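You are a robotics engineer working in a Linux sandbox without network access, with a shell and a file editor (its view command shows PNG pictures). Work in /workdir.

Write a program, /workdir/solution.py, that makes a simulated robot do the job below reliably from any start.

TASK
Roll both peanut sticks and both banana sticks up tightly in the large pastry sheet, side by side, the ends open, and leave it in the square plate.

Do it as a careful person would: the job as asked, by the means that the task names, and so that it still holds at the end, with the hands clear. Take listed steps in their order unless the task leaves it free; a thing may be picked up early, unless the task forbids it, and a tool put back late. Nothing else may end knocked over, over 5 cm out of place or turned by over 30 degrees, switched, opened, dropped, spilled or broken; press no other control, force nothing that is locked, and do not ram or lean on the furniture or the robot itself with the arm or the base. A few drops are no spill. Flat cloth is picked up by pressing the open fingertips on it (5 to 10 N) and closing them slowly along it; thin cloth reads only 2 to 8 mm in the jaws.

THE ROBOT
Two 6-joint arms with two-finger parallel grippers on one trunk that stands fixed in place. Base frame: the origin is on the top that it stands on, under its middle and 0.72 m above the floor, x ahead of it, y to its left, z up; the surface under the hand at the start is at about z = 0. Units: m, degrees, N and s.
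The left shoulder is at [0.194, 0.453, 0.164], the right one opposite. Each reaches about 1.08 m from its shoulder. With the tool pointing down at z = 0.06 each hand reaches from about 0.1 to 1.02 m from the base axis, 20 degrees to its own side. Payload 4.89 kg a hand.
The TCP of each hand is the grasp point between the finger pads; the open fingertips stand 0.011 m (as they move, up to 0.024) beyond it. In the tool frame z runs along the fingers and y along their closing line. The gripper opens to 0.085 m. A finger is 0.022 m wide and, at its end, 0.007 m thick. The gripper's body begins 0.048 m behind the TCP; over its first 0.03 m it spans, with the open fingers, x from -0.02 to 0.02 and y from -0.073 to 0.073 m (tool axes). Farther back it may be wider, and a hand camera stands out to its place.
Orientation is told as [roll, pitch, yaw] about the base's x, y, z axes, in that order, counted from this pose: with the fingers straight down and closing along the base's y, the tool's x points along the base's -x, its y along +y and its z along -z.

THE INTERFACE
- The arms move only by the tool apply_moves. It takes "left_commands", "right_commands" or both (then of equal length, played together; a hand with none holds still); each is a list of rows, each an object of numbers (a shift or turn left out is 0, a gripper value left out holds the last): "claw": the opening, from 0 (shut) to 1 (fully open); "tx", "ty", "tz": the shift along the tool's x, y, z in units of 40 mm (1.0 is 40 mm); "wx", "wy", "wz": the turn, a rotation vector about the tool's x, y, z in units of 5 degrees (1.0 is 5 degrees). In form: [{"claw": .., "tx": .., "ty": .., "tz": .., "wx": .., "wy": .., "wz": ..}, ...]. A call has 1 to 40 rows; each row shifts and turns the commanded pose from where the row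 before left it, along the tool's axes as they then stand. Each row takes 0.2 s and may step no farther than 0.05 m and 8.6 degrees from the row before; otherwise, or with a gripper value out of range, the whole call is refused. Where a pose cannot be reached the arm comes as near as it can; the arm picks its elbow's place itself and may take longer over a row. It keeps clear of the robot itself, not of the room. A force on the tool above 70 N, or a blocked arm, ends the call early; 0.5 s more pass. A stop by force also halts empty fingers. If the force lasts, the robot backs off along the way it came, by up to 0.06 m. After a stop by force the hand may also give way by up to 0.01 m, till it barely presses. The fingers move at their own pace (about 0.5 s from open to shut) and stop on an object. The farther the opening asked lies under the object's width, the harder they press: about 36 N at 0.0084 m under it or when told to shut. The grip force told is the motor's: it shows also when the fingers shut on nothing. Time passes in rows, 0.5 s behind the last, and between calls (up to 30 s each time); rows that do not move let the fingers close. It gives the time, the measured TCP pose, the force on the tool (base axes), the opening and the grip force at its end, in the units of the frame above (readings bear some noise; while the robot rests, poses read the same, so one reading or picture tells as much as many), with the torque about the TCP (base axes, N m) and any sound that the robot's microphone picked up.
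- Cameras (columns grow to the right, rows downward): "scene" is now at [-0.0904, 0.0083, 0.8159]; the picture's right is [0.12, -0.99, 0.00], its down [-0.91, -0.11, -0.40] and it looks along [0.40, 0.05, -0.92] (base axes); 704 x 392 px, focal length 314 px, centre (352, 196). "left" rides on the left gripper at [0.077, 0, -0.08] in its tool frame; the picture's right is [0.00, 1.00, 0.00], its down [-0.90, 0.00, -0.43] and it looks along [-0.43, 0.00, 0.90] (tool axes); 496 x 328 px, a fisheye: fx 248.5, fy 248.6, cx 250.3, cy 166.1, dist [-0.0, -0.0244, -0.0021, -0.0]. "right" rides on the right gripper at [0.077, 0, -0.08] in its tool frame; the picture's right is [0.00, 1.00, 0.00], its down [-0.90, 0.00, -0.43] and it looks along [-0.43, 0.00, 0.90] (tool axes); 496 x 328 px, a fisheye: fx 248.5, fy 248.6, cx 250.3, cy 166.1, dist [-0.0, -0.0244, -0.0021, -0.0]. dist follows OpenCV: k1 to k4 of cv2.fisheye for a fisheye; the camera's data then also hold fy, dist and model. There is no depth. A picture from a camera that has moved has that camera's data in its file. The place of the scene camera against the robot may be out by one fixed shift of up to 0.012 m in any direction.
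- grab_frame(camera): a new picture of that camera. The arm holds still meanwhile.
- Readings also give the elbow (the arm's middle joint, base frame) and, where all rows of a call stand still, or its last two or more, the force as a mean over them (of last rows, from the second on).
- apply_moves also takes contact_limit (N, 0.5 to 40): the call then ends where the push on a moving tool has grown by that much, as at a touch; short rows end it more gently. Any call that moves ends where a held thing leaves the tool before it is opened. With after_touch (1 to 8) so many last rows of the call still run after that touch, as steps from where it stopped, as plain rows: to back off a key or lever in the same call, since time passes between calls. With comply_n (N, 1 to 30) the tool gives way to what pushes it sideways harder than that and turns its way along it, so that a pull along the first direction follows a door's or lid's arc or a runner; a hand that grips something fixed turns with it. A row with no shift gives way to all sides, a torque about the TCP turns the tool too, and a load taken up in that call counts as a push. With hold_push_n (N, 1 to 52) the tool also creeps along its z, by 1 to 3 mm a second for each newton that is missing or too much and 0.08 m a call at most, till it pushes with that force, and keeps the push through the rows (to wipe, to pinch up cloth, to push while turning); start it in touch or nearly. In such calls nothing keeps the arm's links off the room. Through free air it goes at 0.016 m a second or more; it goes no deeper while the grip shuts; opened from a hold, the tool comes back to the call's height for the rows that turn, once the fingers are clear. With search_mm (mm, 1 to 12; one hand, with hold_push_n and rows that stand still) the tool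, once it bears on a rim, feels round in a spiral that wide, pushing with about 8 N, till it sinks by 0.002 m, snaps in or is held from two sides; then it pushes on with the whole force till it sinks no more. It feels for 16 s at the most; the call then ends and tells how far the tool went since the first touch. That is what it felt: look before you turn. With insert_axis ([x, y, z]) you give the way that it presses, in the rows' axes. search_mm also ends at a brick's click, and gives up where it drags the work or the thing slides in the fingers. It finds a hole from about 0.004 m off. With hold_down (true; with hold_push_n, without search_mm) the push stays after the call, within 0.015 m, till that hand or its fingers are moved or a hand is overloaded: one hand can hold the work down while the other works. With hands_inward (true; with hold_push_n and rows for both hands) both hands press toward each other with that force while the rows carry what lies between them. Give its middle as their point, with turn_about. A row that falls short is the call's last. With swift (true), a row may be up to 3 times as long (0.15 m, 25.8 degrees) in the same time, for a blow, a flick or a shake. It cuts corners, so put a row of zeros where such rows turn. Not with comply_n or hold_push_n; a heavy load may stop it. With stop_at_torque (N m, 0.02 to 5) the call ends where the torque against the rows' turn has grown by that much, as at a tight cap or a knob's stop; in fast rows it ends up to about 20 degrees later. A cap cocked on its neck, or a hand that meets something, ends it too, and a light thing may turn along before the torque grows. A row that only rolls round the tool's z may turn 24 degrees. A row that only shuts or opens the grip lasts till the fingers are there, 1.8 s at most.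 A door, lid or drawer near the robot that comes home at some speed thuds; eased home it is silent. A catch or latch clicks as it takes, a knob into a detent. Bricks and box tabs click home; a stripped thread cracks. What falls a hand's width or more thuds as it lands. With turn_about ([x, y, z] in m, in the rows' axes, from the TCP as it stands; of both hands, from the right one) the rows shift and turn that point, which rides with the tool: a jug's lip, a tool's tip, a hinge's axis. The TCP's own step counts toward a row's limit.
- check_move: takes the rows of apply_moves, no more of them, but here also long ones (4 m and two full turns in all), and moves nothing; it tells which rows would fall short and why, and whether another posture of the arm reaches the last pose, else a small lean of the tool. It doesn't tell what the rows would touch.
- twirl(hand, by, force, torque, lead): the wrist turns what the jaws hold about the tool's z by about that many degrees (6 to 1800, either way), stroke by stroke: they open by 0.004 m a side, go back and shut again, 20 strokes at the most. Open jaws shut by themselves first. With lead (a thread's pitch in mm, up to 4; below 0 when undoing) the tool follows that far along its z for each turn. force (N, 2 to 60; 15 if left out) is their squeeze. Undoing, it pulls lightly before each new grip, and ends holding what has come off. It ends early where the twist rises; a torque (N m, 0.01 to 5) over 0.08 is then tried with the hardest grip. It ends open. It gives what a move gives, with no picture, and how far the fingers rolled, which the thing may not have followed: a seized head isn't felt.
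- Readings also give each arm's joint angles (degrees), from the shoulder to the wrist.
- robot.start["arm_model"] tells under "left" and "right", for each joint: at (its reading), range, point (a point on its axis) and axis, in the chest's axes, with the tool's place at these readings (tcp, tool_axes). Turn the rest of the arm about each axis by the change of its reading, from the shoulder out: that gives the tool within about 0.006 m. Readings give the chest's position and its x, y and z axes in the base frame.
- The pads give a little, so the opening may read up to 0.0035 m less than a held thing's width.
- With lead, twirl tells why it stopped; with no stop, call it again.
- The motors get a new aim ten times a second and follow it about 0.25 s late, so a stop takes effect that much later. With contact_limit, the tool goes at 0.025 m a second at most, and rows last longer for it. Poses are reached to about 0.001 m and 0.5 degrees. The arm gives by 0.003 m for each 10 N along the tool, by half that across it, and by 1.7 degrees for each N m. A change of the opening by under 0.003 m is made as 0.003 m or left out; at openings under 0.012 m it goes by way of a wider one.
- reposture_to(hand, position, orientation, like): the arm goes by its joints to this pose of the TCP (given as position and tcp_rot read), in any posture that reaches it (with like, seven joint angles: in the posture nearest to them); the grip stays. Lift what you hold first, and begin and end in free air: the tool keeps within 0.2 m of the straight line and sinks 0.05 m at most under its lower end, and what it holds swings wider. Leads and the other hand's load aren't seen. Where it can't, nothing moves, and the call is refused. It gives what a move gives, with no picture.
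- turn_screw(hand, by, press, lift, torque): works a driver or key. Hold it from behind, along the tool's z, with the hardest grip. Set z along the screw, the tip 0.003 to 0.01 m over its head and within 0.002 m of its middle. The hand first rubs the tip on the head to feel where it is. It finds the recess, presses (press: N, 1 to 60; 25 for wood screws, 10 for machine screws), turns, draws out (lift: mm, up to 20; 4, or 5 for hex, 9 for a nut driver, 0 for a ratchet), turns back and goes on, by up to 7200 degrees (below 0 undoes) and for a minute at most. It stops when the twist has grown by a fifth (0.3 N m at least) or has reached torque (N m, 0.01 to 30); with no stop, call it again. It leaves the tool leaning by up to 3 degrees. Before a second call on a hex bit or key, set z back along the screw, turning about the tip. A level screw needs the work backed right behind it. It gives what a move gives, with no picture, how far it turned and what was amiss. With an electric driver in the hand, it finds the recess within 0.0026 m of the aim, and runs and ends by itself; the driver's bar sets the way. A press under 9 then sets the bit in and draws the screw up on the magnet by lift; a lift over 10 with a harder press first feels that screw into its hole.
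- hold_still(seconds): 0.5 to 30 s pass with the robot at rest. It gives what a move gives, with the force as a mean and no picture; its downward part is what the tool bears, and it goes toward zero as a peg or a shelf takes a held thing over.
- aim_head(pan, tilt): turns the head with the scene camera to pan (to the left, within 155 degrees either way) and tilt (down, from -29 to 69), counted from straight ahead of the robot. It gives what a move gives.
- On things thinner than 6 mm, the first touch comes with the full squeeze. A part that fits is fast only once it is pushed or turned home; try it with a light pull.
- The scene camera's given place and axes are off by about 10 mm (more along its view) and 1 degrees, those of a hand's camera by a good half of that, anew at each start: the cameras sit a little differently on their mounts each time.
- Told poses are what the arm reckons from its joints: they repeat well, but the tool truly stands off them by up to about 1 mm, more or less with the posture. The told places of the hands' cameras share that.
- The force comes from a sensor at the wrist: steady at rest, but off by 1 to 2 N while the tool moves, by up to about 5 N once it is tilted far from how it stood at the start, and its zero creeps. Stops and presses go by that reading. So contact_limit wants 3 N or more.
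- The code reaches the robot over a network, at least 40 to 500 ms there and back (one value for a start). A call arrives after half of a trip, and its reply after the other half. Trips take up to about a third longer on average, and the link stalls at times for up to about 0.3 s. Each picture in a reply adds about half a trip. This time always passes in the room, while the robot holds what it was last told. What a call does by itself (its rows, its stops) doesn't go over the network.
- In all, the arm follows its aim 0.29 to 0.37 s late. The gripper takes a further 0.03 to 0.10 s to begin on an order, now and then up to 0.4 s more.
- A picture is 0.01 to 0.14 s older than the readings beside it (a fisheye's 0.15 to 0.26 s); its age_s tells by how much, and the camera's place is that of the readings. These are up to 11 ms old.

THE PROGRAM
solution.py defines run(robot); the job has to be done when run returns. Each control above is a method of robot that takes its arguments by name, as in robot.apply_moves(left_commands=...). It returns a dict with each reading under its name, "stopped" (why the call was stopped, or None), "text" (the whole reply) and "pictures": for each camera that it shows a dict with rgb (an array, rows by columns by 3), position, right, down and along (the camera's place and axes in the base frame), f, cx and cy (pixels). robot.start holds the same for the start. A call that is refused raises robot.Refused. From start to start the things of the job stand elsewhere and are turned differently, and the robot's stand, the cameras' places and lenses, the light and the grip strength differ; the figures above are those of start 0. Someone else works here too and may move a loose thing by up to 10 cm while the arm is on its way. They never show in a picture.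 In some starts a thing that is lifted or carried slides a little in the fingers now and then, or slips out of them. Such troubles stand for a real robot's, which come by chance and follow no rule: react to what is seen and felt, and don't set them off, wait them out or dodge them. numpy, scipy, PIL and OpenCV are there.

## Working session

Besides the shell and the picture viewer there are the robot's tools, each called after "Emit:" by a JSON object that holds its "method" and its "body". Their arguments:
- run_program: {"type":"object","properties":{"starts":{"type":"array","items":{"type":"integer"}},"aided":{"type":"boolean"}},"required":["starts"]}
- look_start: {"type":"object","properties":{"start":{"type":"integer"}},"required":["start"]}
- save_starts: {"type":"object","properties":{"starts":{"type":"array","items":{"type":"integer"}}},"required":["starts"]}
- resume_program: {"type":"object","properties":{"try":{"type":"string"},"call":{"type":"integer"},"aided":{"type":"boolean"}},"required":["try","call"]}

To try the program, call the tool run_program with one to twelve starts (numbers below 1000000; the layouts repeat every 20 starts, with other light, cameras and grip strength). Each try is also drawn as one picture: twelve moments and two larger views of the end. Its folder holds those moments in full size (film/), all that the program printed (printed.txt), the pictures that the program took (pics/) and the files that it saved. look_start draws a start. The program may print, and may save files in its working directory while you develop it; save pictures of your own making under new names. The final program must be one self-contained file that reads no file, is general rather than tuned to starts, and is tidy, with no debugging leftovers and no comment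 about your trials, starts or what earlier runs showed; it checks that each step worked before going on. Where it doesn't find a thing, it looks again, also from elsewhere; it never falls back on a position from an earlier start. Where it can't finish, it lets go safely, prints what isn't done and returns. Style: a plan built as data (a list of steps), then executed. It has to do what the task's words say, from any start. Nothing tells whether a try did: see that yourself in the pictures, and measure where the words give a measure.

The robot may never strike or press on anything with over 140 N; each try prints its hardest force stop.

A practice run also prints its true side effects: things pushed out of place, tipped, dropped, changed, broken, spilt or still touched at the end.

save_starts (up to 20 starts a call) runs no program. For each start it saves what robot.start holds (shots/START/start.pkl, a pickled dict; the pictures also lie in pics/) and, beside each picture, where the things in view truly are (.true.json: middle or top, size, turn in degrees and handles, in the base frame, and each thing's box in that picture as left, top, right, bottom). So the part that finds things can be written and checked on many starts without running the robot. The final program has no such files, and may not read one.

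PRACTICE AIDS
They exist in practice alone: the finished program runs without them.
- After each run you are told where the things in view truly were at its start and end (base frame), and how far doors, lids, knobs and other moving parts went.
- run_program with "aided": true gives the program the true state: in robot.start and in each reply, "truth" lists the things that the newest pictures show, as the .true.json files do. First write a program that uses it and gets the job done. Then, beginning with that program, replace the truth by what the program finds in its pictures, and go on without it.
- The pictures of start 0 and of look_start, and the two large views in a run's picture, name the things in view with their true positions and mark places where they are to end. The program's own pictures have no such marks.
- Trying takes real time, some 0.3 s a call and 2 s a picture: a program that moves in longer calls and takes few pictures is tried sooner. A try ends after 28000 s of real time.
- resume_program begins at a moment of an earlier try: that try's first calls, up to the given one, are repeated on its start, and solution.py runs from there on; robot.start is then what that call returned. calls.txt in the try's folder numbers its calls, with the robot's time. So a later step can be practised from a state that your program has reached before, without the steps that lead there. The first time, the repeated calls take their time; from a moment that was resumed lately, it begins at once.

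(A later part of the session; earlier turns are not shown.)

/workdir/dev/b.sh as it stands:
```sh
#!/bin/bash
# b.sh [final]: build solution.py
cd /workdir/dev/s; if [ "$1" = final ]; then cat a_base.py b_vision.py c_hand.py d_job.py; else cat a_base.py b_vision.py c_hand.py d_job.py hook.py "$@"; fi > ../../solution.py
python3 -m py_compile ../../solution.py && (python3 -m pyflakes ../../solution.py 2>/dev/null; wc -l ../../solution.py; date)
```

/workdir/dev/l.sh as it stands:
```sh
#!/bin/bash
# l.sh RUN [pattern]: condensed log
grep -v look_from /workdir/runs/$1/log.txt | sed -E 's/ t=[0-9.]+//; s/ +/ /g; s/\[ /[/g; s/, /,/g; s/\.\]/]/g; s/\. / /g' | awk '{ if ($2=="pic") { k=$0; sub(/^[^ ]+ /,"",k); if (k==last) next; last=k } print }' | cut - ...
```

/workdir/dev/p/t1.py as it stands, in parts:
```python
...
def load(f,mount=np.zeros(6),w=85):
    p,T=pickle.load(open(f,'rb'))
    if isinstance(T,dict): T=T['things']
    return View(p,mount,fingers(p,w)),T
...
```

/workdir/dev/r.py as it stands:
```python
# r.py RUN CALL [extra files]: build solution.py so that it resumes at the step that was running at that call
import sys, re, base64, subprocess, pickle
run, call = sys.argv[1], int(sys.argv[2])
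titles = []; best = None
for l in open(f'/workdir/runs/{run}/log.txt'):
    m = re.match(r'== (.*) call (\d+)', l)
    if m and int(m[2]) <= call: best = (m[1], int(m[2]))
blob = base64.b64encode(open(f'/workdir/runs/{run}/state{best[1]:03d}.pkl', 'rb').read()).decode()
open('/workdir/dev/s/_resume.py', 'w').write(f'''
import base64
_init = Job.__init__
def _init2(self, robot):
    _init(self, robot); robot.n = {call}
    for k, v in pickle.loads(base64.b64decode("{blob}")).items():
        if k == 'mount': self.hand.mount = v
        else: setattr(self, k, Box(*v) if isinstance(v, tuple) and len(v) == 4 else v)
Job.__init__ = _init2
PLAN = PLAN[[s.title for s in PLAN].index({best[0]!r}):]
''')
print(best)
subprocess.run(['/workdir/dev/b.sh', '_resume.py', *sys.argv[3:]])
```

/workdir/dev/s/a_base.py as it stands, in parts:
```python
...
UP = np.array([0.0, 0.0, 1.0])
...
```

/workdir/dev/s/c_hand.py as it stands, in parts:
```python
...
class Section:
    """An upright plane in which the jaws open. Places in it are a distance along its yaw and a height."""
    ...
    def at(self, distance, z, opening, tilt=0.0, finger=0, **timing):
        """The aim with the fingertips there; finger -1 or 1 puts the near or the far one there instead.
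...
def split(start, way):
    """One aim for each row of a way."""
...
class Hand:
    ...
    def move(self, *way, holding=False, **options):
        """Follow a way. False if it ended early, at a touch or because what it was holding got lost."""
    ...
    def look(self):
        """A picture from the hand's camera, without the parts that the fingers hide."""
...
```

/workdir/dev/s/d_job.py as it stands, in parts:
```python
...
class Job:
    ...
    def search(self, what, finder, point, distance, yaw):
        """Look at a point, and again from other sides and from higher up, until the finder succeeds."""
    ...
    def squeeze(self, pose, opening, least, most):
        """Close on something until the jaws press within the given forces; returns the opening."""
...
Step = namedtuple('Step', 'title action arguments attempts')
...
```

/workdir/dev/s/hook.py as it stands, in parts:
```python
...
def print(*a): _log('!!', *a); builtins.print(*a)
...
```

```bash
cd /workdir; python3 - <<'E'
import glob,pickle,numpy as np,re
for d in sorted(glob.glob('runs/04[246]_*')):
    last=None;o=[]
    for f in sorted(glob.glob(d+'/v*.pkl')):
        T=pickle.load(open(f,'rb'))[3]
        if not T: continue
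        T=T.get('things') if isinstance(T,dict) else T
        S=[t for t in T if t['name'].endswith('stick')]
        if len(S)<4: continue
        k=[int(round(t['tilt']/5)*5) for t in S]
        if k!=last and (last or max(k)>0): o.append(f.split('/')[-1][:14]+str(k).replace(' ',''))
        last=k
    g=[l for l in open(d+'/log.txt') if ' squeeze ' in l]
    print(d[5:],*o, '| last squeeze', re.search(r'w=.*',g[-1])[0])
E
ls runs/032_*; grep -n "" runs/032_start4/printed.txt | tail -12 | cut -c1-250
```

```text
042_start2 | last squeeze w=32.6 g=2.5 
042_start3 | last squeeze w=34.8 g=7.9 
044_start111 | last squeeze w=34.7 g=5.2 
044_start128 | last squeeze w=34.7 g=6.2 
044_start200 | last squeeze w=34.7 g=7.2 
044_start204 | last squeeze w=34.7 g=8.1 
044_start207 v146_serve.pkl[5,5,5,5] v151_serve.pkl[0,0,0,0] | last squeeze w=34.8 g=6.5 
044_start213 | last squeeze w=34.7 g=8.5 
044_start214 v139_serve.pkl[0,0,5,5] v144_serve.pkl[0,0,0,0] | last squeeze w=34.7 g=6.0 
044_start215 | last squeeze w=34.9 g=7.1 
046_start15 v126_serve.pkl[15,75,175,85] v131_serve.pkl[0,90,180,90] | last squeeze w=34.3 g=9.0 
046_start301 | last squeeze w=35.0 g=5.7 
046_start305 | last squeeze w=34.8 g=7.2 
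046_start306 v080_wind_inne[0,0,0,45] v120_serve.pkl[20,20,165,90] v125_serve.pkl[0,0,135,0] v144_serve.pkl[0,45,135,0] | last squeeze w=34.4 g=6.0 
046_start309 | last squeeze w=34.8 g=6.7 
046_start310 | last squeeze w=34.8 g=6.9 
046_start312 | last squeeze w=34.4 g=4.8 
046_start4 | last squeeze w=34.8 g=5.4 
runs/032_start0:
calls.txt
film
film.png
log.txt
n0a.pkl
n0a.png
n0c.pkl
n0c.png
pics
printed.txt
s50.pkl
s50.png
solution.py
v_cal0.pkl
v_cal0.png
v_cal1.pkl
v_cal1.png
v_cal2.pkl
v_cal2.png
v_carry0.pkl
v_carry0.png
v_carry1.pkl
v_carry1.png
v_end.pkl
v_end.png
v_foldA.pkl
v_foldA.png
v_foldB.pkl
v_foldB.png
v_plate.pkl
v_plate.png
v_stack0.pkl
v_stack0.png
v_stack1.pkl
v_stack1.png
v_tray0.pkl
v_tray0.png
v_tray1.pkl
v_tray1.png
v_twist.pkl
v_twist.png

runs/032_start10:
calls.txt
film
film.png
log.txt
n0a.pkl
n0a.png
n0c.pkl
n0c.png
pics
printed.txt
s50.pkl
s50.png
solution.py
v_cal0.pkl
v_cal0.png
v_cal1.pkl
v_cal1.png
v_cal2.pkl
v_cal2.png
v_carry0.pkl
v_carry0.png
v_carry1.pkl
v_carry1.png
v_end.pkl
v_end.png
v_foldA.pkl
v_foldA.png
v_foldB.pkl
v_foldB.png
v_iron.pkl
v_iron.png
v_plate.pkl
v_plate.png
v_stack0.pkl
v_stack0.png
v_stack1.pkl
v_stack1.png
v_tray0.pkl
v_tray0.png
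v_tray1.pkl
v_tray1.png
v_twist.pkl
v_twist.png

runs/032_start12:
calls.txt
film
film.png
log.txt
n0a.pkl
n0a.png
n0c.pkl
n0c.png
pics
printed.txt
s50.pkl
s50.png
solution.py
v_cal0.pkl
v_cal0.png
v_cal1.pkl
v_cal1.png
v_cal2.pkl
v_cal2.png
v_carry0.pkl
v_carry0.png
v_carry1.pkl
v_carry1.png
v_end.pkl
v_end.png
v_foldA.pkl
v_foldA.png
v_foldB.pkl
v_foldB.png
v_plate.pkl
v_plate.png
v_stack0.pkl
v_stack0.png
v_stack1.pkl
v_stack1.png
v_tray0.pkl
v_tray0.png
v_tray1.pkl
v_tray1.png
v_twist.pkl
v_twist.png

runs/032_start13:
calls.txt
film
film.png
log.txt
n0a.pkl
n0a.png
n0c.pkl
n0c.png
pics
printed.txt
s50.pkl
s50.png
solution.py
v_cal0.pkl
v_cal0.png
v_cal1.pkl
v_cal1.png
v_cal2.pkl
v_cal2.png
v_carry0.pkl
v_carry0.png
v_carry1.pkl
v_carry1.png
v_end.pkl
v_end.png
v_foldA.pkl
v_foldA.png
v_foldB.pkl
v_foldB.png
v_iron.pkl
v_iron.png
v_plate.pkl
v_plate.png
v_stack0.pkl
v_stack0.png
v_stack1.pkl
v_stack1.png
v_tray0.pkl
v_tray0.png
v_tray1.pkl
v_tray1.png
v_twist.pkl
v_twist.png

runs/032_start14:
calls.txt
film
film.png
log.txt
n0a.pkl
n0a.png
n0c.pkl
n0c.png
pics
printed.txt
s50.pkl
s50.png
solution.py
v_cal0.pkl
v_cal0.png
v_cal1.pkl
v_cal1.png
v_cal2.pkl
v_cal2.png
v_carry0.pkl
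v_carry0.png
v_carry1.pkl
v_carry1.png
v_end.pkl
v_end.png
v_foldA.pkl
v_foldA.png
v_foldB.pkl
v_foldB.png
v_plate.pkl
v_plate.png
v_stack0.pkl
v_stack0.png
v_stack1.pkl
v_stack1.png
v_tray0.pkl
v_tray0.png
v_tray1.pkl
v_tray1.png
v_twist.pkl
v_twist.png

runs/032_start15:
calls.txt
film
film.png
log.txt
n0a.pkl
n0a.png
n0c.pkl
n0c.png
pics
printed.txt
s50.pkl
s50.png
solution.py
v_cal0.pkl
v_cal0.png
v_cal1.pkl
v_cal1.png
v_cal2.pkl
v_cal2.png
v_carry0.pkl
v_carry0.png
v_carry1.pkl
v_carry1.png
v_end.pkl
v_end.png
v_foldA.pkl
v_foldA.png
v_foldB.pkl
v_foldB.png
v_iron.pkl
v_iron.png
v_plate.pkl
v_plate.png
v_stack0.pkl
v_stack0.png
v_stack1.pkl
v_stack1.png
v_tray0.pkl
v_tray0.png
v_tray1.pkl
v_tray1.png
v_twist.pkl
v_twist.png

runs/032_start16:
calls.txt
film
film.png
log.txt
n0a.pkl
n0a.png
n0c.pkl
n0c.png
pics
printed.txt
solution.py
v_cal0.pkl
v_cal0.png
v_cal1.pkl
v_cal1.png
v_cal2.pkl
v_cal2.png
v_carry0.pkl
v_carry0.png
v_carry1.pkl
v_carry1.png
v_foldA.pkl
v_foldA.png
v_foldB.pkl
v_foldB.png
v_stack0.pkl
v_stack0.png
v_stack1.pkl
v_stack1.png
v_tray0.pkl
v_tray0.png
v_tray1.pkl
v_tray1.png
v_twist.pkl
v_twist.png

runs/032_start4:
calls.txt
film
film.png
log.txt
n0a.pkl
n0a.png
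n0c.pkl
n0c.png
pics
printed.txt
s50.pkl
s50.png
solution.py
v_cal0.pkl
v_cal0.png
v_cal1.pkl
v_cal1.png
v_cal2.pkl
v_cal2.png
v_carry0.pkl
v_carry0.png
v_carry1.pkl
v_carry1.png
v_end.pkl
v_end.png
v_foldA.pkl
v_foldA.png
v_foldB.pkl
v_foldB.png
v_iron.pkl
v_iron.png
v_plate.pkl
v_plate.png
v_stack0.pkl
v_stack0.png
v_stack1.pkl
v_stack1.png
v_tray0.pkl
v_tray0.png
v_tray1.pkl
v_tray1.png
v_twist.pkl
v_twist.png

runs/032_start7:
calls.txt
film
film.png
log.txt
n0a.pkl
n0a.png
n0c.pkl
n0c.png
pics
printed.txt
s50.pkl
s50.png
solution.py
v_cal0.pkl
v_cal0.png
v_cal1.pkl
v_cal1.png
v_cal2.pkl
v_cal2.png
v_carry0.pkl
v_carry0.png
v_carry1.pkl
v_carry1.png
v_end.pkl
v_end.png
v_foldA.pkl
v_foldA.png
v_foldB.pkl
v_foldB.png
v_plate.pkl
v_plate.png
v_stack0.pkl
v_stack0.png
v_stack1.pkl
v_stack1.png
v_tray0.pkl
v_tray0.png
v_tray1.pkl
v_tray1.png
v_twist.pkl
v_twist.png
```

```bash
cd /workdir; tail -16 runs/032_start4/log.txt | sed -E 's/ +/ /g' | cut -c1-260; echo; dev/l.sh 046_start15 200 | sed -n '/put the roll/,/carry_roll/p'; echo; for r in 044_start215 044_start200; do dev/l.sh $r 160 | sed -n '/put the roll/,/carry_roll/p' | grep -E "squeeze|go"; done
```

```text
CHECK tilt 33 left hand would fall short: row 2 (row 2: the arm would meet the robot's body; short by 0.008 m and 4.0 degrees; no clear posture reaches the last pose from here; it does with the tool turned by [-15.0, 1.0, 0.0] degrees about the base axes)
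CHECK tilt 26 ok
[54] arc left rows=13 t=94.5 real=49.0 p=[0.2027 0.096 0.0691] err=[-0.3 -0.2 0.2] rot=[-25.9, -0.1, -3.4] F=[-0.3, -0.4, -2.8] T=[-0.07, -0.01, 0.0] w=0.0012 gf=37.2 
[55] open left rows=8 t=96.9 real=21.2 p=[0.2032 0.0968 0.0849] err=[ 0.1 -0.7 0.3] rot=[-0.2, -0.2, -3.4] F=[0.0, 0.0, -0.4] T=[-0.02, -0.02, -0.05] w=0.0404 gf=0.1 
[56] left rows=2 t=98.8 real=1.8 p=[0.2004 0.0533 0.1401] err=[-0.2 0.5 0.1] rot=[0.0, 0.0, -3.3] F=[-0.1, 0.1, -0.3] T=[-0.02, -0.02, -0.03] w=0.0852 gf=0.0 
 sheet [[136, 61, 26], [135, -63, 27], [113, -59, 46], [114, 59, 45]] top 0.049 open 0.28
 [('p', 114, 1, 17, -3.0, 0), ('p', 97, 2, 17, -3.0, 0), ('b', 114, -1, 33, -3.0, 0), ('b', 97, 1, 33, -3.0, 0)]
[58] grip left rows=11 t=102.6 real=32.3 p=[0.2006 0.053 0.035 ] err=[-0. -0.3 -0.4] rot=[0.2, 0.1, -3.4] F=[0.0, 0.2, -0.2] T=[-0.04, 0.0, -0.03] w=0.0348 gf=4.6 
[59] regrip 32.6 left rows=5 t=105.3 real=39.6 p=[0.2007 0.0533 0.0355] err=[ 0.1 -0. 0. ] rot=[0.3, 0.0, -3.3] F=[-0.1, 0.4, 0.0] T=[0.03, -0.02, 0.0] w=0.0348 gf=11.3 
[60] carry left rows=15 t=107.0 real=19.5 p=[0.2012 0.0526 0.0941] err=[-218.7 210.1 0.6] rot=[0.0, 0.3, -13.1] F=[-0.2, -0.3, -0.3] T=[0.03, -0.02, -0.03] w=0.0324 gf=0.2 stopped in row 5 (left hand): the held thing left the tool; the commanded pose is now th
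[62] down left rows=11 t=110.5 real=5.1 p=[ 0.4202 -0.1576 0.0317] err=[ 0.3 -0.1 0.4] rot=[0.1, -0.3, -57.2] F=[0.0, -0.1, 0.3] T=[0.0, 0.02, -0.01] w=0.0324 gf=0.0 
[63] release left rows=7 t=113.5 real=3.2 p=[ 0.4199 -0.1571 0.1203] err=[-0. 0.4 0.3] rot=[0.0, -0.1, -57.1] F=[-0.3, 0.1, -0.2] T=[-0.03, -0.05, -0.05] w=0.0852 gf=0.1 
 sheet [[-105, 350, 51], [-14, 267, 56], [-27, 251, 59], [-115, 332, 56]] top 0.062 open 0.28
 [('p', -62, 305, 18, -3.0, 136), ('p', -78, 285, 17, -1.0, 90), ('b', -69, 294, 29, -2.0, 1), ('b', -72, 294, 46, -20.0, 90)]
CHECK obs ok
[66] observer left rows=3 t=115.6 real=1.4 p=[ 0.3705 -0.082 0.0903] err=[-0.4 0.1 0.3] rot=[0.2, -20.1, -57.2] F=[0.1, -0.3, -1.2] T=[-0.01, 0.0, -0.02] w=0.0852 gf=0.0 

== put the roll in the plate call 115
 seen a closed roll B(238.0,-13.3,38 y163.0 130.1x42.9)
[119] serve l2 p=[235.1 -12.3 80.4] r=[0.1,-0.3,-16.7] F=[0.7,0.2,0.5] w=52.3 g=0.1 
[120] descend l10 p=[235.2 -12.2 32.7] r=[0.1,-0.2,-16.7] F=[0.4,0.3,0.3] w=52.3 g=0.0 
[121] serve l2 p=[235 -15.7 34.7] r=[0.1,-0.3,-16.7] F=[0.6,0.6,0.1] w=38.4 g=0.1 
[122] squeeze l3 p=[233.5 -14.9 34.9] r=[-0.2,-0.1,-16.9] F=[0.4,0.0,-0.4] w=34.1 g=0.5 
[123] squeeze l2 p=[233.5 -14.9 34.9] r=[-0.2,-0.1,-16.8] F=[0.3,-0.1,-0.2] w=37.9 g=0.9 
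[124] squeeze l3 p=[233.6 -14.7 35.1] r=[-0.1,-0.1,-16.8] F=[0.8,0.6,0.2] w=34.3 g=9.0 
[125] go l13 p=[473.3 -204.1 83.1] r=[0.1,0.1,-45.4] F=[0.2,-0.1,-0.8] w=34.3 g=9.0 
[126] pic [[499,-259,90],[419,-171,90],[462,-157,79],[524,-224,102]] p[478 -197 66]y-46/13 p[467 -210 67]y-46/77 b[477 -197 83]y-46/174 b[464 -206 86]y-46/84
[127] go l4 p=[472.7 -204.8 30.8] r=[0.1,0.1,-45.4] F=[0.3,0.5,-0.3] w=34.3 g=8.3 
[128] carry_roll l6 p=[473 -204.2 82.1] r=[0.1,0.1,-45.4] F=[0.5,0.2,0.2] w=42.5 g=0.1 

[122] squeeze l3 p=[237.5 -19.4 35.4] r=[-0.2,-0.1,-14.0] F=[-1.3,0.7,0.0] w=34.9 g=8.7 
[123] squeeze l2 p=[237.5 -19.4 35.4] r=[-0.3,-0.1,-14.0] F=[-1.1,0.6,0.6] w=38.8 g=0.0 
[124] squeeze l3 p=[236.3 -19.2 35.6] r=[-0.1,-0.2,-14.0] F=[-0.4,-0.2,-0.3] w=34.4 g=36.7 
[125] squeeze l2 p=[236.5 -19.1 34.7] r=[-0.2,-0.3,-14.0] F=[-0.6,0.4,0.7] w=41.6 g=0.1 
[126] squeeze l3 p=[236.5 -19.1 34.7] r=[-0.2,-0.3,-14.0] F=[-1.0,1.0,0.8] w=36.4 g=0.0 
[127] squeeze l2 p=[236.5 -19.1 34.7] r=[-0.2,-0.3,-14.0] F=[-1.0,0.7,0.4] w=39.6 g=0.0 
[128] squeeze l3 p=[236.5 -19.2 35.2] r=[-0.2,-0.3,-14.0] F=[-1.1,0.6,1.3] w=35.1 g=2.3 
[129] squeeze l2 p=[236.7 -19.1 35.1] r=[-0.2,-0.3,-14.0] F=[-0.6,0.4,0.5] w=39.2 g=0.1 
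[130] squeeze l3 p=[236.8 -19.1 35 ] r=[-0.2,-0.2,-14.0] F=[-0.8,0.5,0.9] w=34.9 g=4.3 
[131] squeeze l2 p=[236.8 -19.1 34.9] r=[-0.2,-0.2,-14.0] F=[-0.9,0.3,0.6] w=38.8 g=0.0 
[132] squeeze l3 p=[236.9 -19 35.2] r=[-0.2,-0.2,-14.0] F=[-0.8,0.5,0.8] w=34.9 g=7.1 
[133] go l13 p=[472.5 -204.1 82.8] r=[0.1,-0.2,-46.3] F=[-0.8,0.7,-0.6] w=34.9 g=8.0 
[135] go l4 p=[472.5 -204.2 31.5] r=[0.1,-0.2,-46.2] F=[-0.7,0.1,-0.5] w=34.9 g=8.0 
[131] squeeze l3 p=[182.9 58.8 34.9] r=[0.0,-0.1,8.9] F=[0.0,0.1,-0.3] w=34.7 g=4.9 
[132] squeeze l2 p=[182.9 58.8 34.9] r=[0.0,-0.1,8.9] F=[-0.1,0.1,0.4] w=38.0 g=0.1 
[133] squeeze l3 p=[182.9 58.9 34.8] r=[0.1,-0.1,8.9] F=[0.0,1.6,2.9] w=34.7 g=7.2 
[134] go l14 p=[424 -153.2 83.1] r=[0.1,-0.2,-46.0] F=[0.1,0.4,-0.8] w=34.7 g=7.1 
[136] go l4 p=[424.4 -153.5 31.1] r=[0.1,-0.2,-46.0] F=[-0.3,0.2,0.1] w=34.7 g=7.4 
```

```bash
cd /workdir; cat > dev/s/x1.py <<'E'
def _t(self):
    hand = self.hand
    hand.look()
    section = Section(self.roll.centre, self.roll.yaw + 90)
    o = self.squeeze(partial(section.at, 0, 12), 34.8 - 6 / self.stiffness, 4.2, 10); hand.look()
    held = hand.aim._replace(opening=o)
    hand.move(held._replace(rows=5)); hand.look()
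    hand.move(*[held._replace(position=held.position + rise * UP, rows=rows) for rise, rows in ((8, 1), (48, 3))]); hand.look()
    a = hand.aim
    b = Section(self.landing.centre, self.landing.yaw + 90).at(0, 60, o)
    for pace in (40, 40):
        for s in np.array_split(np.arange(len(split(a, [b._replace(pace=pace)]))), 3):
            st = split(a, [b._replace(pace=pace)])
            hand.move(*[st[i] for i in s]); hand.look()
        a, b = b, a
PLAN = [Step('t', _t, (), 1)]
E
python3 dev/r.py 046_start306 117 x1.py
```

```text
1208 ../../solution.py
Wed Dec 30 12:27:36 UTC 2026
('put the roll in the plate', 111)
```

Emit:
{"method": "resume_program", "body": {"try": "046_start306", "call": 117, "aided": true}}

```text
start 306: the program ran to its end; ended at 199 s after 25 calls; force stops 0; side effects: peanutstick is still touched; big wrapper is still touched; picture: runs/048_start306/film.png
truly, at the start (base frame, m): plate top [0.48, -0.201, 0.004], turned 90.0 degrees; large pastry sheet middle [0.244, 0.005, 0.008], its own corners [[0.154, 0.081, 0.008], [0.137, -0.043, 0.008], [0.333, -0.071, 0.008], [0.35, 0.053, 0.008]], 100% lying open; peanut stick middle [0.243, 0.294, 0.012], turned 0.0 degrees; peanut stick middle [0.243, 0.253, 0.012], turned 0.0 degrees; banana stick middle [0.243, 0.212, 0.012], turned 0.0 degrees; banana stick middle [0.243, 0.171, 0.012], turned 0.0 degrees; wide bowl middle [0.462, 0.023, 0.041], turned 90.0 degrees; pastry wrapper middle [0.483, 0.01, 0.011], its own corners [[0.51, -0.009, 0.022], [0.496, 0.035, 0.009], [0.455, 0.027, 0.008], [0.466, -0.011, 0.01]], 100% lying open; pastry wrapper middle [0.462, 0.014, 0.01], its own corners [[0.491, 0.004, 0.012], [0.475, 0.04, 0.008], [0.436,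 0.027, 0.006], [0.453, -0.016, 0.01]], 100% lying open; pastry wrapper middle [0.469, 0.016, 0.01], its own corners [[0.505, 0.012, 0.014], [0.477, 0.047, 0.006], [0.435, 0.021, 0.006], [0.457, -0.016, 0.01]], 100% lying open; pastry wrapper middle [0.466, 0.003, 0.009], its own corners [[0.494, -0.014, 0.015], [0.487, 0.025, 0.008], [0.439, 0.019, 0.005], [0.443, -0.019, 0.01]], 100% lying open; pastry wrapper middle [0.48, 0.016, 0.009], its own corners [[0.514, -0.002, 0.023], [0.493, 0.041, 0.008], [0.448, 0.034, 0.006], [0.462, -0.008, 0.008]], 100% lying open; pastry wrapper middle [0.462, 0.018, 0.009], its own corners [[0.487, 0.001, 0.011], [0.484, 0.044, 0.006], [0.439, 0.032, 0.006], [0.437, -0.007, 0.006]], 100% lying open; pastry wrapper middle [0.475, -0.001, 0.008], its own corners [[0.499, -0.017, 0.019], [0.501, 0.021, 0.006], [0.445, 0.015, 0.005], [0.454, -0.022, 0.01]], 100% lying open; pastry wrapper middle [0.484, 0.023, 0.008], its own corners [[0.517, 0.007, 0.022], [0.499, 0.046, 0.011], [0.452, 0.038, 0.006], [0.464, -0.001, 0.008]], 100% lying open; pastry wrapper middle [0.498, 0.038, 0.01], its own corners [[0.517, 0.018, 0.02], [0.508, 0.061, 0.027], [0.481, 0.057, 0.004], [0.481, 0.012, 0.004]], 93% lying open
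truly, at the end (base frame, m): plate top [0.48, -0.201, 0.004], turned 90.0 degrees; large pastry sheet middle [0.245, 0.006, 0.081], its own corners [[0.305, -0.012, 0.087], [0.186, 0.002, 0.087], [0.188, 0.034, 0.079], [0.302, 0.023, 0.086]], 23% lying open; peanut stick middle [0.243, 0.012, 0.069], turned -5.0 degrees; rolling board middle [0.244, 0.005, 0.004], turned -98.0 degrees; wide bowl middle [0.462, 0.023, 0.041], turned 90.0 degrees; filling tray middle [0.243, 0.232, 0.006], turned -90.0 degrees; pastry wrapper middle [0.498, 0.038, 0.01], its own corners [[0.517, 0.018, 0.02], [0.508, 0.061, 0.027], [0.481, 0.057, 0.004], [0.481, 0.012, 0.004]], 93% lying open; ribbed bowl middle [0.47, 0.179, 0.041], turned 90.0 degrees; square plate middle [0.48, -0.201, 0.018], turned 90.0 degrees; peanut roll middle [0.514, -0.165, 0.009], turned 123.0 degrees; peanut roll middle [0.521, -0.154, 0.009], turned 123.0 degrees; peanut roll middle [0.53, -0.147, 0.009], turned 123.0 degrees; peanut roll middle [0.538, -0.141, 0.011], turned 126.0 degrees; peanut roll middle [0.619, 0.031, 0.009], turned 106.0 degrees; container lid middle [0.636, 0.037, 0.003], turned 88.0 degrees; water tub middle [0.597, 0.215, 0.038], turned 90.0 degrees
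The roll lies in the plate.
```

```bash
cd /workdir; dev/l.sh 048_start306 220
```

```text
== t call 117
[118] pic [[304,-21,39],[185,-5,39],[189,36,24],[312,21,23]] p[249 14 17]y-6 p[246 -3 17]y-6 b[249 14 33]y-7 b[246 -3 34]y-7/45
[119] squeeze l3 p=[247.8 4.4 35 ] r=[0.0,0.0,-6.5] F=[-1.0,0.2,-0.1] w=33.2 g=0.2 
[120] squeeze l2 p=[247.9 4.4 35.6] r=[0.0,0.0,-6.5] F=[-0.4,-0.1,0.0] w=37.2 g=0.6 
[121] squeeze l3 p=[247.9 4.4 35.8] r=[0.0,0.0,-6.5] F=[-0.5,0.2,0.6] w=30.8 g=2.0 
[122] squeeze l2 p=[247.8 4.5 35.7] r=[0.0,0.0,-6.5] F=[-0.8,0.9,-0.6] w=36.8 g=0.2 
[123] squeeze l3 p=[247.9 4.5 36 ] r=[0.1,0.1,-6.6] F=[-0.4,0.9,0.0] w=34.0 g=14.7 
[124] squeeze l2 p=[247.9 4.3 35.7] r=[0.1,0.1,-6.6] F=[-0.6,0.2,1.0] w=37.6 g=1.6 
[125] squeeze l3 p=[248.6 4.5 36.1] r=[-0.2,0.1,-6.6] F=[-0.6,-1.9,2.8] w=34.4 g=7.8 
[126] pic [[305,-13,40],[187,2,41],[189,35,34],[303,23,39]] p[244 12 23]y-6/166 p[246 -4 17]y-5/80 b[249 11 43]y-6/71 b[248 -3 35]y-6/110
[127] _t l5 p=[248.6 4.5 36.1] r=[-0.2,0.1,-6.6] F=[-0.8,-1.7,3.0] w=34.4 g=7.6 
[128] pic [[305,-13,40],[187,3,41],[189,35,33],[303,23,39]] p[244 12 23]y-6/166 p[246 -4 17]y-5/80 b[249 11 43]y-6/71 b[248 -3 35]y-6/110
[129] _t l4 p=[247.8 5.1 83.3] r=[0.0,0.1,-6.6] F=[-0.1,0.0,-2.1] w=34.0 g=6.5 
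[130] pic [[305,-12,87],[186,3,87],[189,35,80],[303,23,87]] p[244 13 70]y-6/164 p[246 -2 63]y-5/74 b[248 12 90]y-6/69 b[248 -2 81]y-6/111
[131] _t l3 p=[332.1 -74 83.2] r=[-0.2,0.1,-21.4] F=[-0.8,1.1,-1.0] w=34.0 g=6.7 
[132] pic [[383,-106,86],[273,-59,87],[284,-30,80],[390,-71,87]] p[331 -65 70]y-21/163 p[329 -80 62]y-20/73 b[335 -68 90]y-21/69 b[330 -81 81]y-21/111
[133] _t l3 p=[416.8 -152.3 83.2] r=[0.1,0.1,-35.8] F=[-0.9,0.7,-2.0] w=34.0 g=6.9 
[134] pic [[458,-195,86],[363,-122,87],[381,-97,79],[474,-164,87]] p[418 -143 70]y-35/162 p[412 -157 62]y-35/73 b[421 -147 90]y-36/68 b[413 -158 80]y-36/111
[135] _t l2 p=[473.7 -203.9 82.7] r=[-0.4,0.1,-45.7] F=[-0.2,0.3,-1.4] w=34.0 g=6.6 
[136] pic [[507,-253,85],[426,-165,87],[449,-143,78],[528,-225,86]] p[476 -195 69]y-45/163 p[468 -207 62]y-45/74 b[479 -199 89]y-46/69 b[469 -209 80]y-46/111
[137] _t l3 p=[389.3 -124.8 82.8] r=[0.0,0.2,-31.2] F=[-0.2,0.1,-1.6] w=34.0 g=6.5 
[138] pic [[434,-164,85],[333,-100,87],[349,-73,79],[447,-131,87]] p[389 -115 69]y-30/163 p[384 -130 62]y-30/73 b[393 -119 89]y-31/68 b[386 -131 80]y-31/111
[139] _t l3 p=[304 -47.7 82.9] r=[-0.1,0.1,-16.1] F=[-0.2,0.1,-1.8] w=34.0 g=6.7 
[140] pic [[357,-73,86],[243,-39,87],[251,-8,79],[361,-39,87]] p[301 -39 69]y-15/163 p[300 -54 62]y-14/74 b[306 -41 90]y-15/69 b[302 -55 80]y-16/111
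[141] _t l2 p=[247.6 4.4 83.1] r=[-0.3,0.1,-6.2] F=[-0.1,-0.3,-1.0] w=34.0 g=5.7 
[142] pic [[305,-12,86],[186,2,87],[188,34,79],[302,23,86]] p[244 12 69]y-5/163 p[245 -3 62]y-4/74 b[248 11 90]y-5/69 b[247 -3 80]y-6/111
!! The roll lies in the plate.
```

```bash
cd /workdir; ls runs/047_start312/*.png runs/048_start306/*.png | tr '\n' ' '; python3 - <<'E'
import cv2, numpy as np
fs=['047_start312/v133_t','047_start312/v135_t','047_start312/v137_t','048_start306/v118_t','048_start306/v126_t','046_start4/v132_serve']
ims=[cv2.imread('runs/'+f+'.png') for f in fs]
for i,f in zip(ims,fs): cv2.putText(i,f[4:],(5,15),0,0.5,(0,0,255),1)
cv2.imwrite('/tmp/a.png',np.vstack([np.hstack(ims[i:i+3]) for i in (0,3)]))
E
```

```text
runs/047_start312/film.png runs/047_start312/v133__t.png runs/047_start312/v135__t.png runs/047_start312/v137__t.png runs/047_start312/v139__t.png runs/047_start312/v141__t.png runs/047_start312/v143__t.png runs/047_start312/v145__t.png runs/047_start312/v147__t.png runs/047_start312/v149__t.png runs/047_start312/v151__t.png runs/047_start312/v153__t.png runs/047_start312/v155__t.png runs/048_start306/film.png runs/048_start306/v118__t.png runs/048_start306/v126__t.png runs/048_start306/v128__t.png runs/048_start306/v130__t.png runs/048_start306/v132__t.png runs/048_start306/v134__t.png runs/048_start306/v136__t.png runs/048_start306/v138__t.png runs/048_start306/v140__t.png runs/048_start306/v142__t.png [ WARN:0@0.009] global loadsave.cpp:275 findDecoder imread_('runs/047_start312/v133_t.png'): can't open/read file: check file path/integrity
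[ WARN:0@0.009] global loadsave.cpp:275 findDecoder imread_('runs/047_start312/v135_t.png'): can't open/read file: check file path/integrity
[ WARN:0@0.009] global loadsave.cpp:275 findDecoder imread_('runs/047_start312/v137_t.png'): can't open/read file: check file path/integrity
[ WARN:0@0.009] global loadsave.cpp:275 findDecoder imread_('runs/048_start306/v118_t.png'): can't open/read file: check file path/integrity
[ WARN:0@0.009] global loadsave.cpp:275 findDecoder imread_('runs/048_start306/v126_t.png'): can't open/read file: check file path/integrity
Traceback (most recent call last):
  File "<stdin>", line 5, in <module>
ValueError: all the input arrays must have same number of dimensions, but the array at index 0 has 1 dimension(s) and the array at index 2 has 3 dimension(s)
```

View /tmp/a.png

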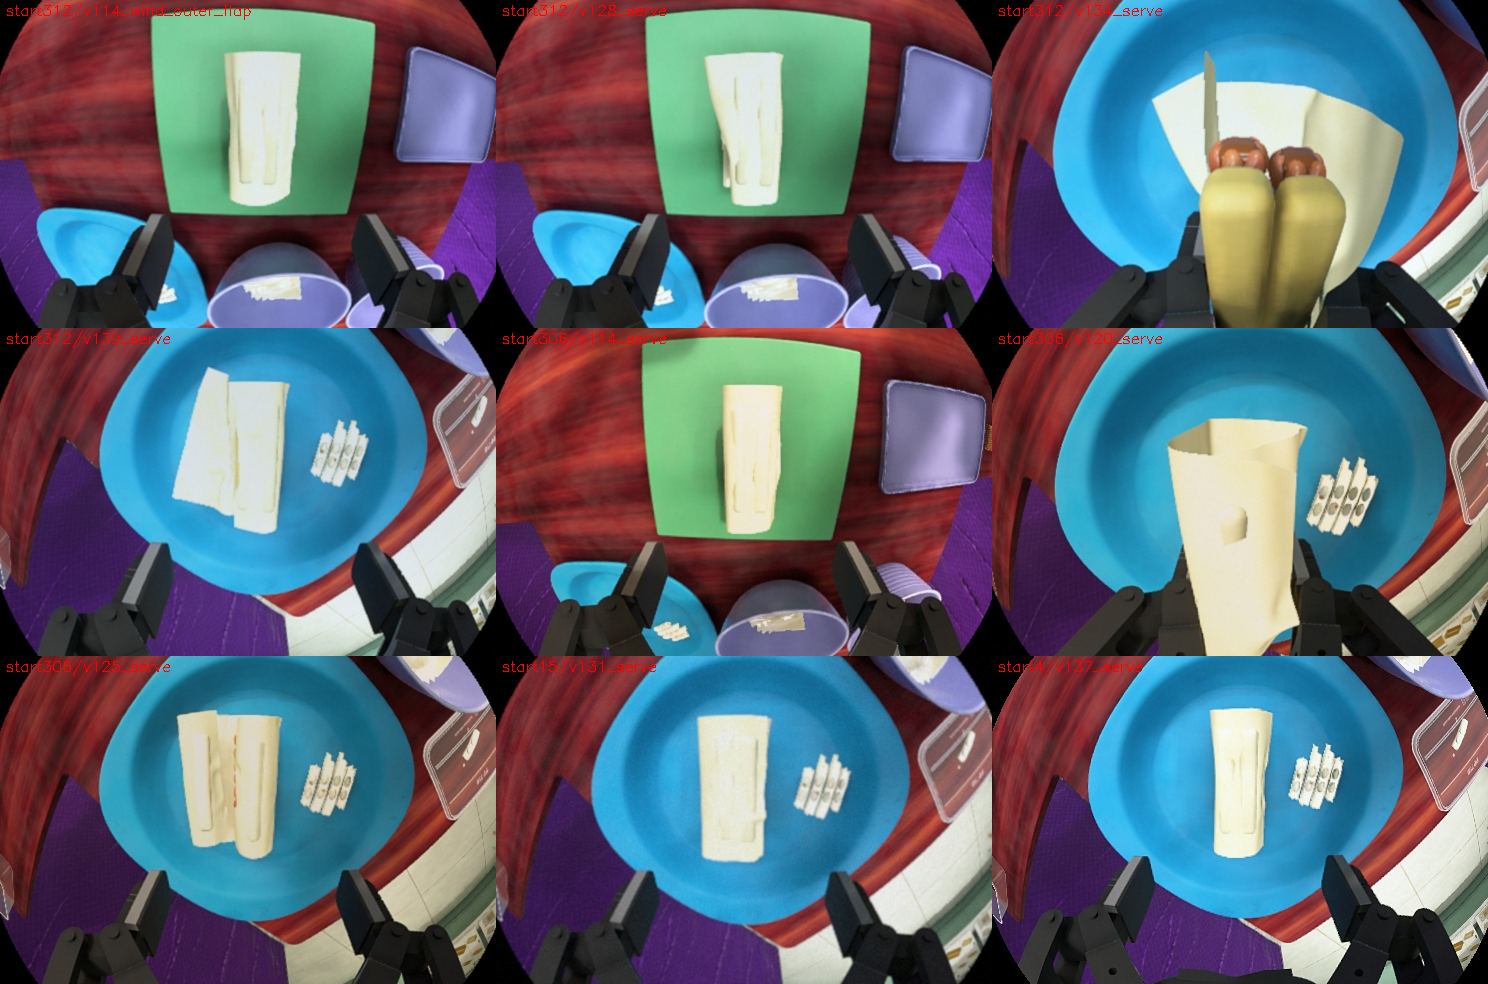

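```bash
cd /workdir; python3 - <<'E'
import cv2, numpy as np
fs=['047_start312/v133__t','047_start312/v135__t','047_start312/v137__t','048_start306/v118__t','048_start306/v126__t','046_start4/v132_serve']
ims=[cv2.imread('runs/'+f+'.png') for f in fs]
for i,f in zip(ims,fs): cv2.putText(i,f[4:],(5,15),0,0.5,(0,0,255),1)
cv2.imwrite('/tmp/a.png',np.vstack([np.hstack(ims[i:i+3]) for i in (0,3)]))
E
```

```text
(no output)
```

View /tmp/a.png

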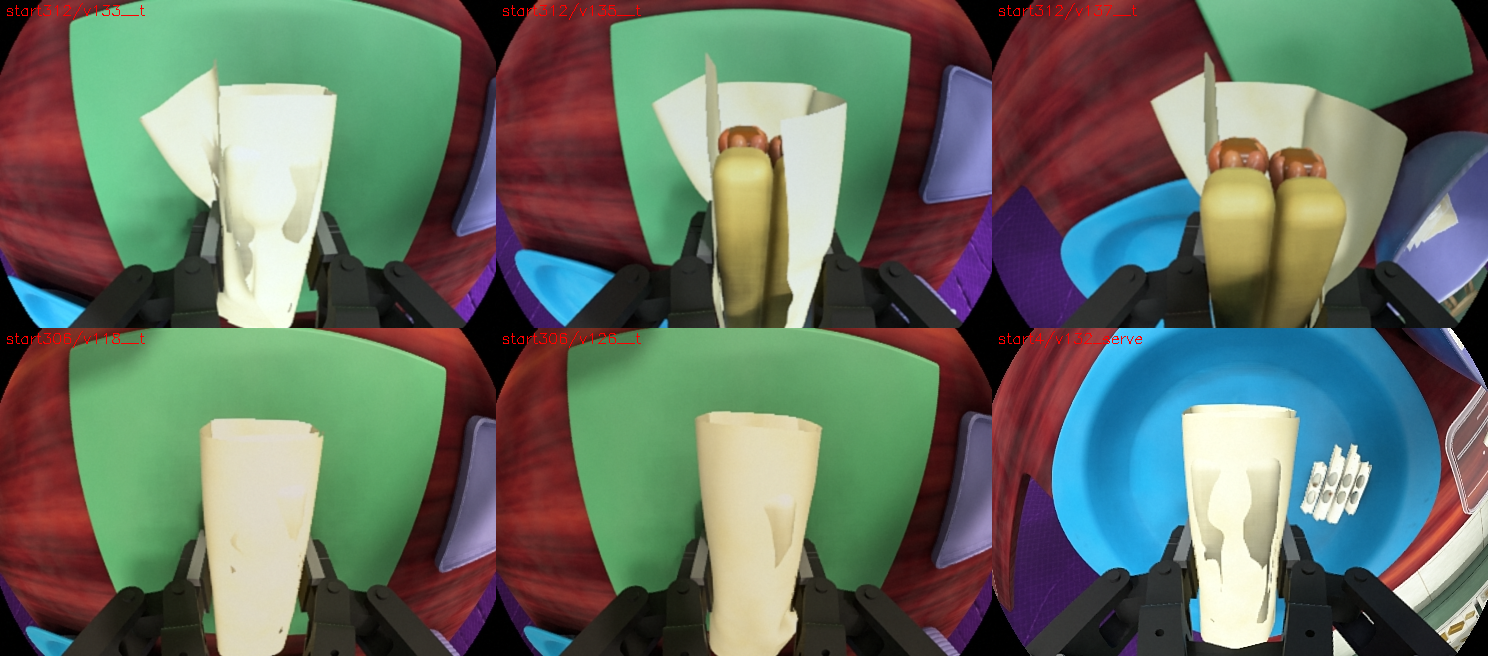

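```bash
cd /workdir; for r in runs/044_* runs/046_*; do echo -n "${r:5} "; sed -n '/== press the sticks/,$p' $r/log.txt | grep -E "^\[[0-9]+\] (clasp_pile|tighten|serve|squeeze|carry_roll) " | sed -E 's/^\[[0-9]+\] (..)[a-z_]* l[0-9]+ .* w=([0-9.]+) g=([0-9.]+).*/\1:\2\/\3/; s/\/0\.[012]$//' | tr '\n' ' '; grep -m1 -E "scoop l14" $r/log.txt | grep -oE "g=[0-9.]+"; done
```

```text
044_start111 cl:45.1 cl:36.5 sq:32.8/1.0 cl:39.7 ti:60.0 ti:44.0 ti:60.0 ti:44.5 se:52.0 se:40.3 sq:34.7/5.2 ca:41.6 g=35.7
044_start128 cl:45.1 cl:36.4/0.6 sq:32.5/1.9 cl:39.5 ti:60.5 ti:44.0 ti:59.9 ti:44.0 se:52.4 se:37.5 sq:34.7/6.2 ca:41.7 g=20.5
044_start200 cl:45.2 cl:36.4 sq:32.8/2.2 cl:39.6 ti:59.9/0.3 ti:43.9 ti:59.9 ti:44.5 se:52.4 se:38.3/0.9 sq:34.7/4.9 sq:38.0 sq:34.7/7.2 ca:41.9 g=24.0
044_start204 cl:45.1 cl:36.5 sq:32.8/0.8 sq:35.5 sq:32.3/3.7 cl:39.2 ti:60.0 ti:44.5 ti:60.5 ti:44.0 se:52.0 se:40.0 sq:34.7/3.3 sq:38.1 sq:34.7/8.1 ca:41.6 g=22.2
044_start207 cl:44.7 cl:36.0 sq:32.5/1.6 cl:39.5 ti:60.0 ti:44.5 ti:60.5 ti:44.5 se:52.7 se:40.5 sq:34.8/4.5 sq:38.0 sq:34.8/6.5 ca:42.0 g=32.4
044_start213 cl:44.9 cl:36.0 sq:32.6/2.0 cl:39.4 ti:60.5 ti:44.5 ti:60.5 ti:44.5 se:52.4 se:38.8 sq:34.7/4.3 sq:38.8 sq:34.7/8.5 ca:41.5 g=39.0
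044_start214 cl:45.2 cl:37.0 sq:32.3/3.0 cl:39.3 ti:60.4 ti:44.9 ti:60.7 ti:43.6 se:52.5 se:40.3 sq:34.7/6.0 ca:41.6 g=43.8
044_start215 cl:44.8 cl:36.0 sq:32.3/1.3 cl:39.6 ti:60.3 ti:44.4 ti:60.3 ti:44.0 se:51.9 se:39.6 sq:34.9/8.7 sq:38.8 sq:34.4/36.7 sq:41.6 sq:36.4 sq:39.6 sq:35.1/2.3 sq:39.2 sq:34.9/4.3 sq:38.8 sq:34.9/7.1 ca:41.6 g=36.6
046_start15 cl:45.1 cl:36.0 sq:32.9/1.5 cl:39.6 ti:60.5 ti:44.4 ti:60.5 ti:43.7 se:52.3 se:38.4 sq:34.1/0.5 sq:37.9/0.9 sq:34.3/9.0 ca:42.5 g=44.9
046_start301 cl:45.2 cl:36.5 sq:32.7/1.5 cl:39.5 ti:60.4 ti:44.5 ti:60.4 ti:44.5 se:52.4 se:39.9 sq:35.0/5.7 ca:41.4 g=37.9
046_start305 cl:45.1 cl:36.5/0.3 sq:32.4/2.3 cl:39.2 ti:60.8 ti:44.0 ti:59.9 ti:44.0 se:52.1 se:40.5/0.3 sq:34.8/7.2 ca:41.6 g=31.5
046_start306 cl:45.2 cl:36.8 sq:32.8/3.4 cl:38.8 ti:60.0 ti:43.6 ti:59.6 ti:44.0 se:52.0 se:40.0 sq:34.4/6.0 ca:42.4 se:48.4 g=35.5
046_start309 cl:45.2 cl:36.5 sq:32.9/1.3 cl:39.5 ti:60.4 ti:44.5 ti:60.4 ti:44.1 se:52.4 se:40.1 sq:34.8/6.7 ca:41.6 g=40.9
046_start310 cl:44.8 cl:35.9 sq:32.6/2.0 cl:39.6 ti:59.9 ti:44.8 ti:60.7 ti:44.0 se:52.2 se:40.3 sq:34.8/6.9 ca:41.4 g=33.6
046_start312 cl:45.2 cl:36.4/0.6 sq:32.8/0.8 sq:35.6 sq:32.3/3.8 cl:39.2 ti:60.3 ti:44.4 ti:60.3 ti:44.4 se:52.4 se:40.5 sq:34.4/4.8 ca:42.0 g=23.8
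046_start4 cl:45.2 cl:36.4 sq:32.8/1.2 cl:39.6 ti:60.4 ti:44.4 ti:60.4 ti:44.8 se:52.4 se:40.4 sq:34.8/5.4 ca:41.6 g=37.8
```

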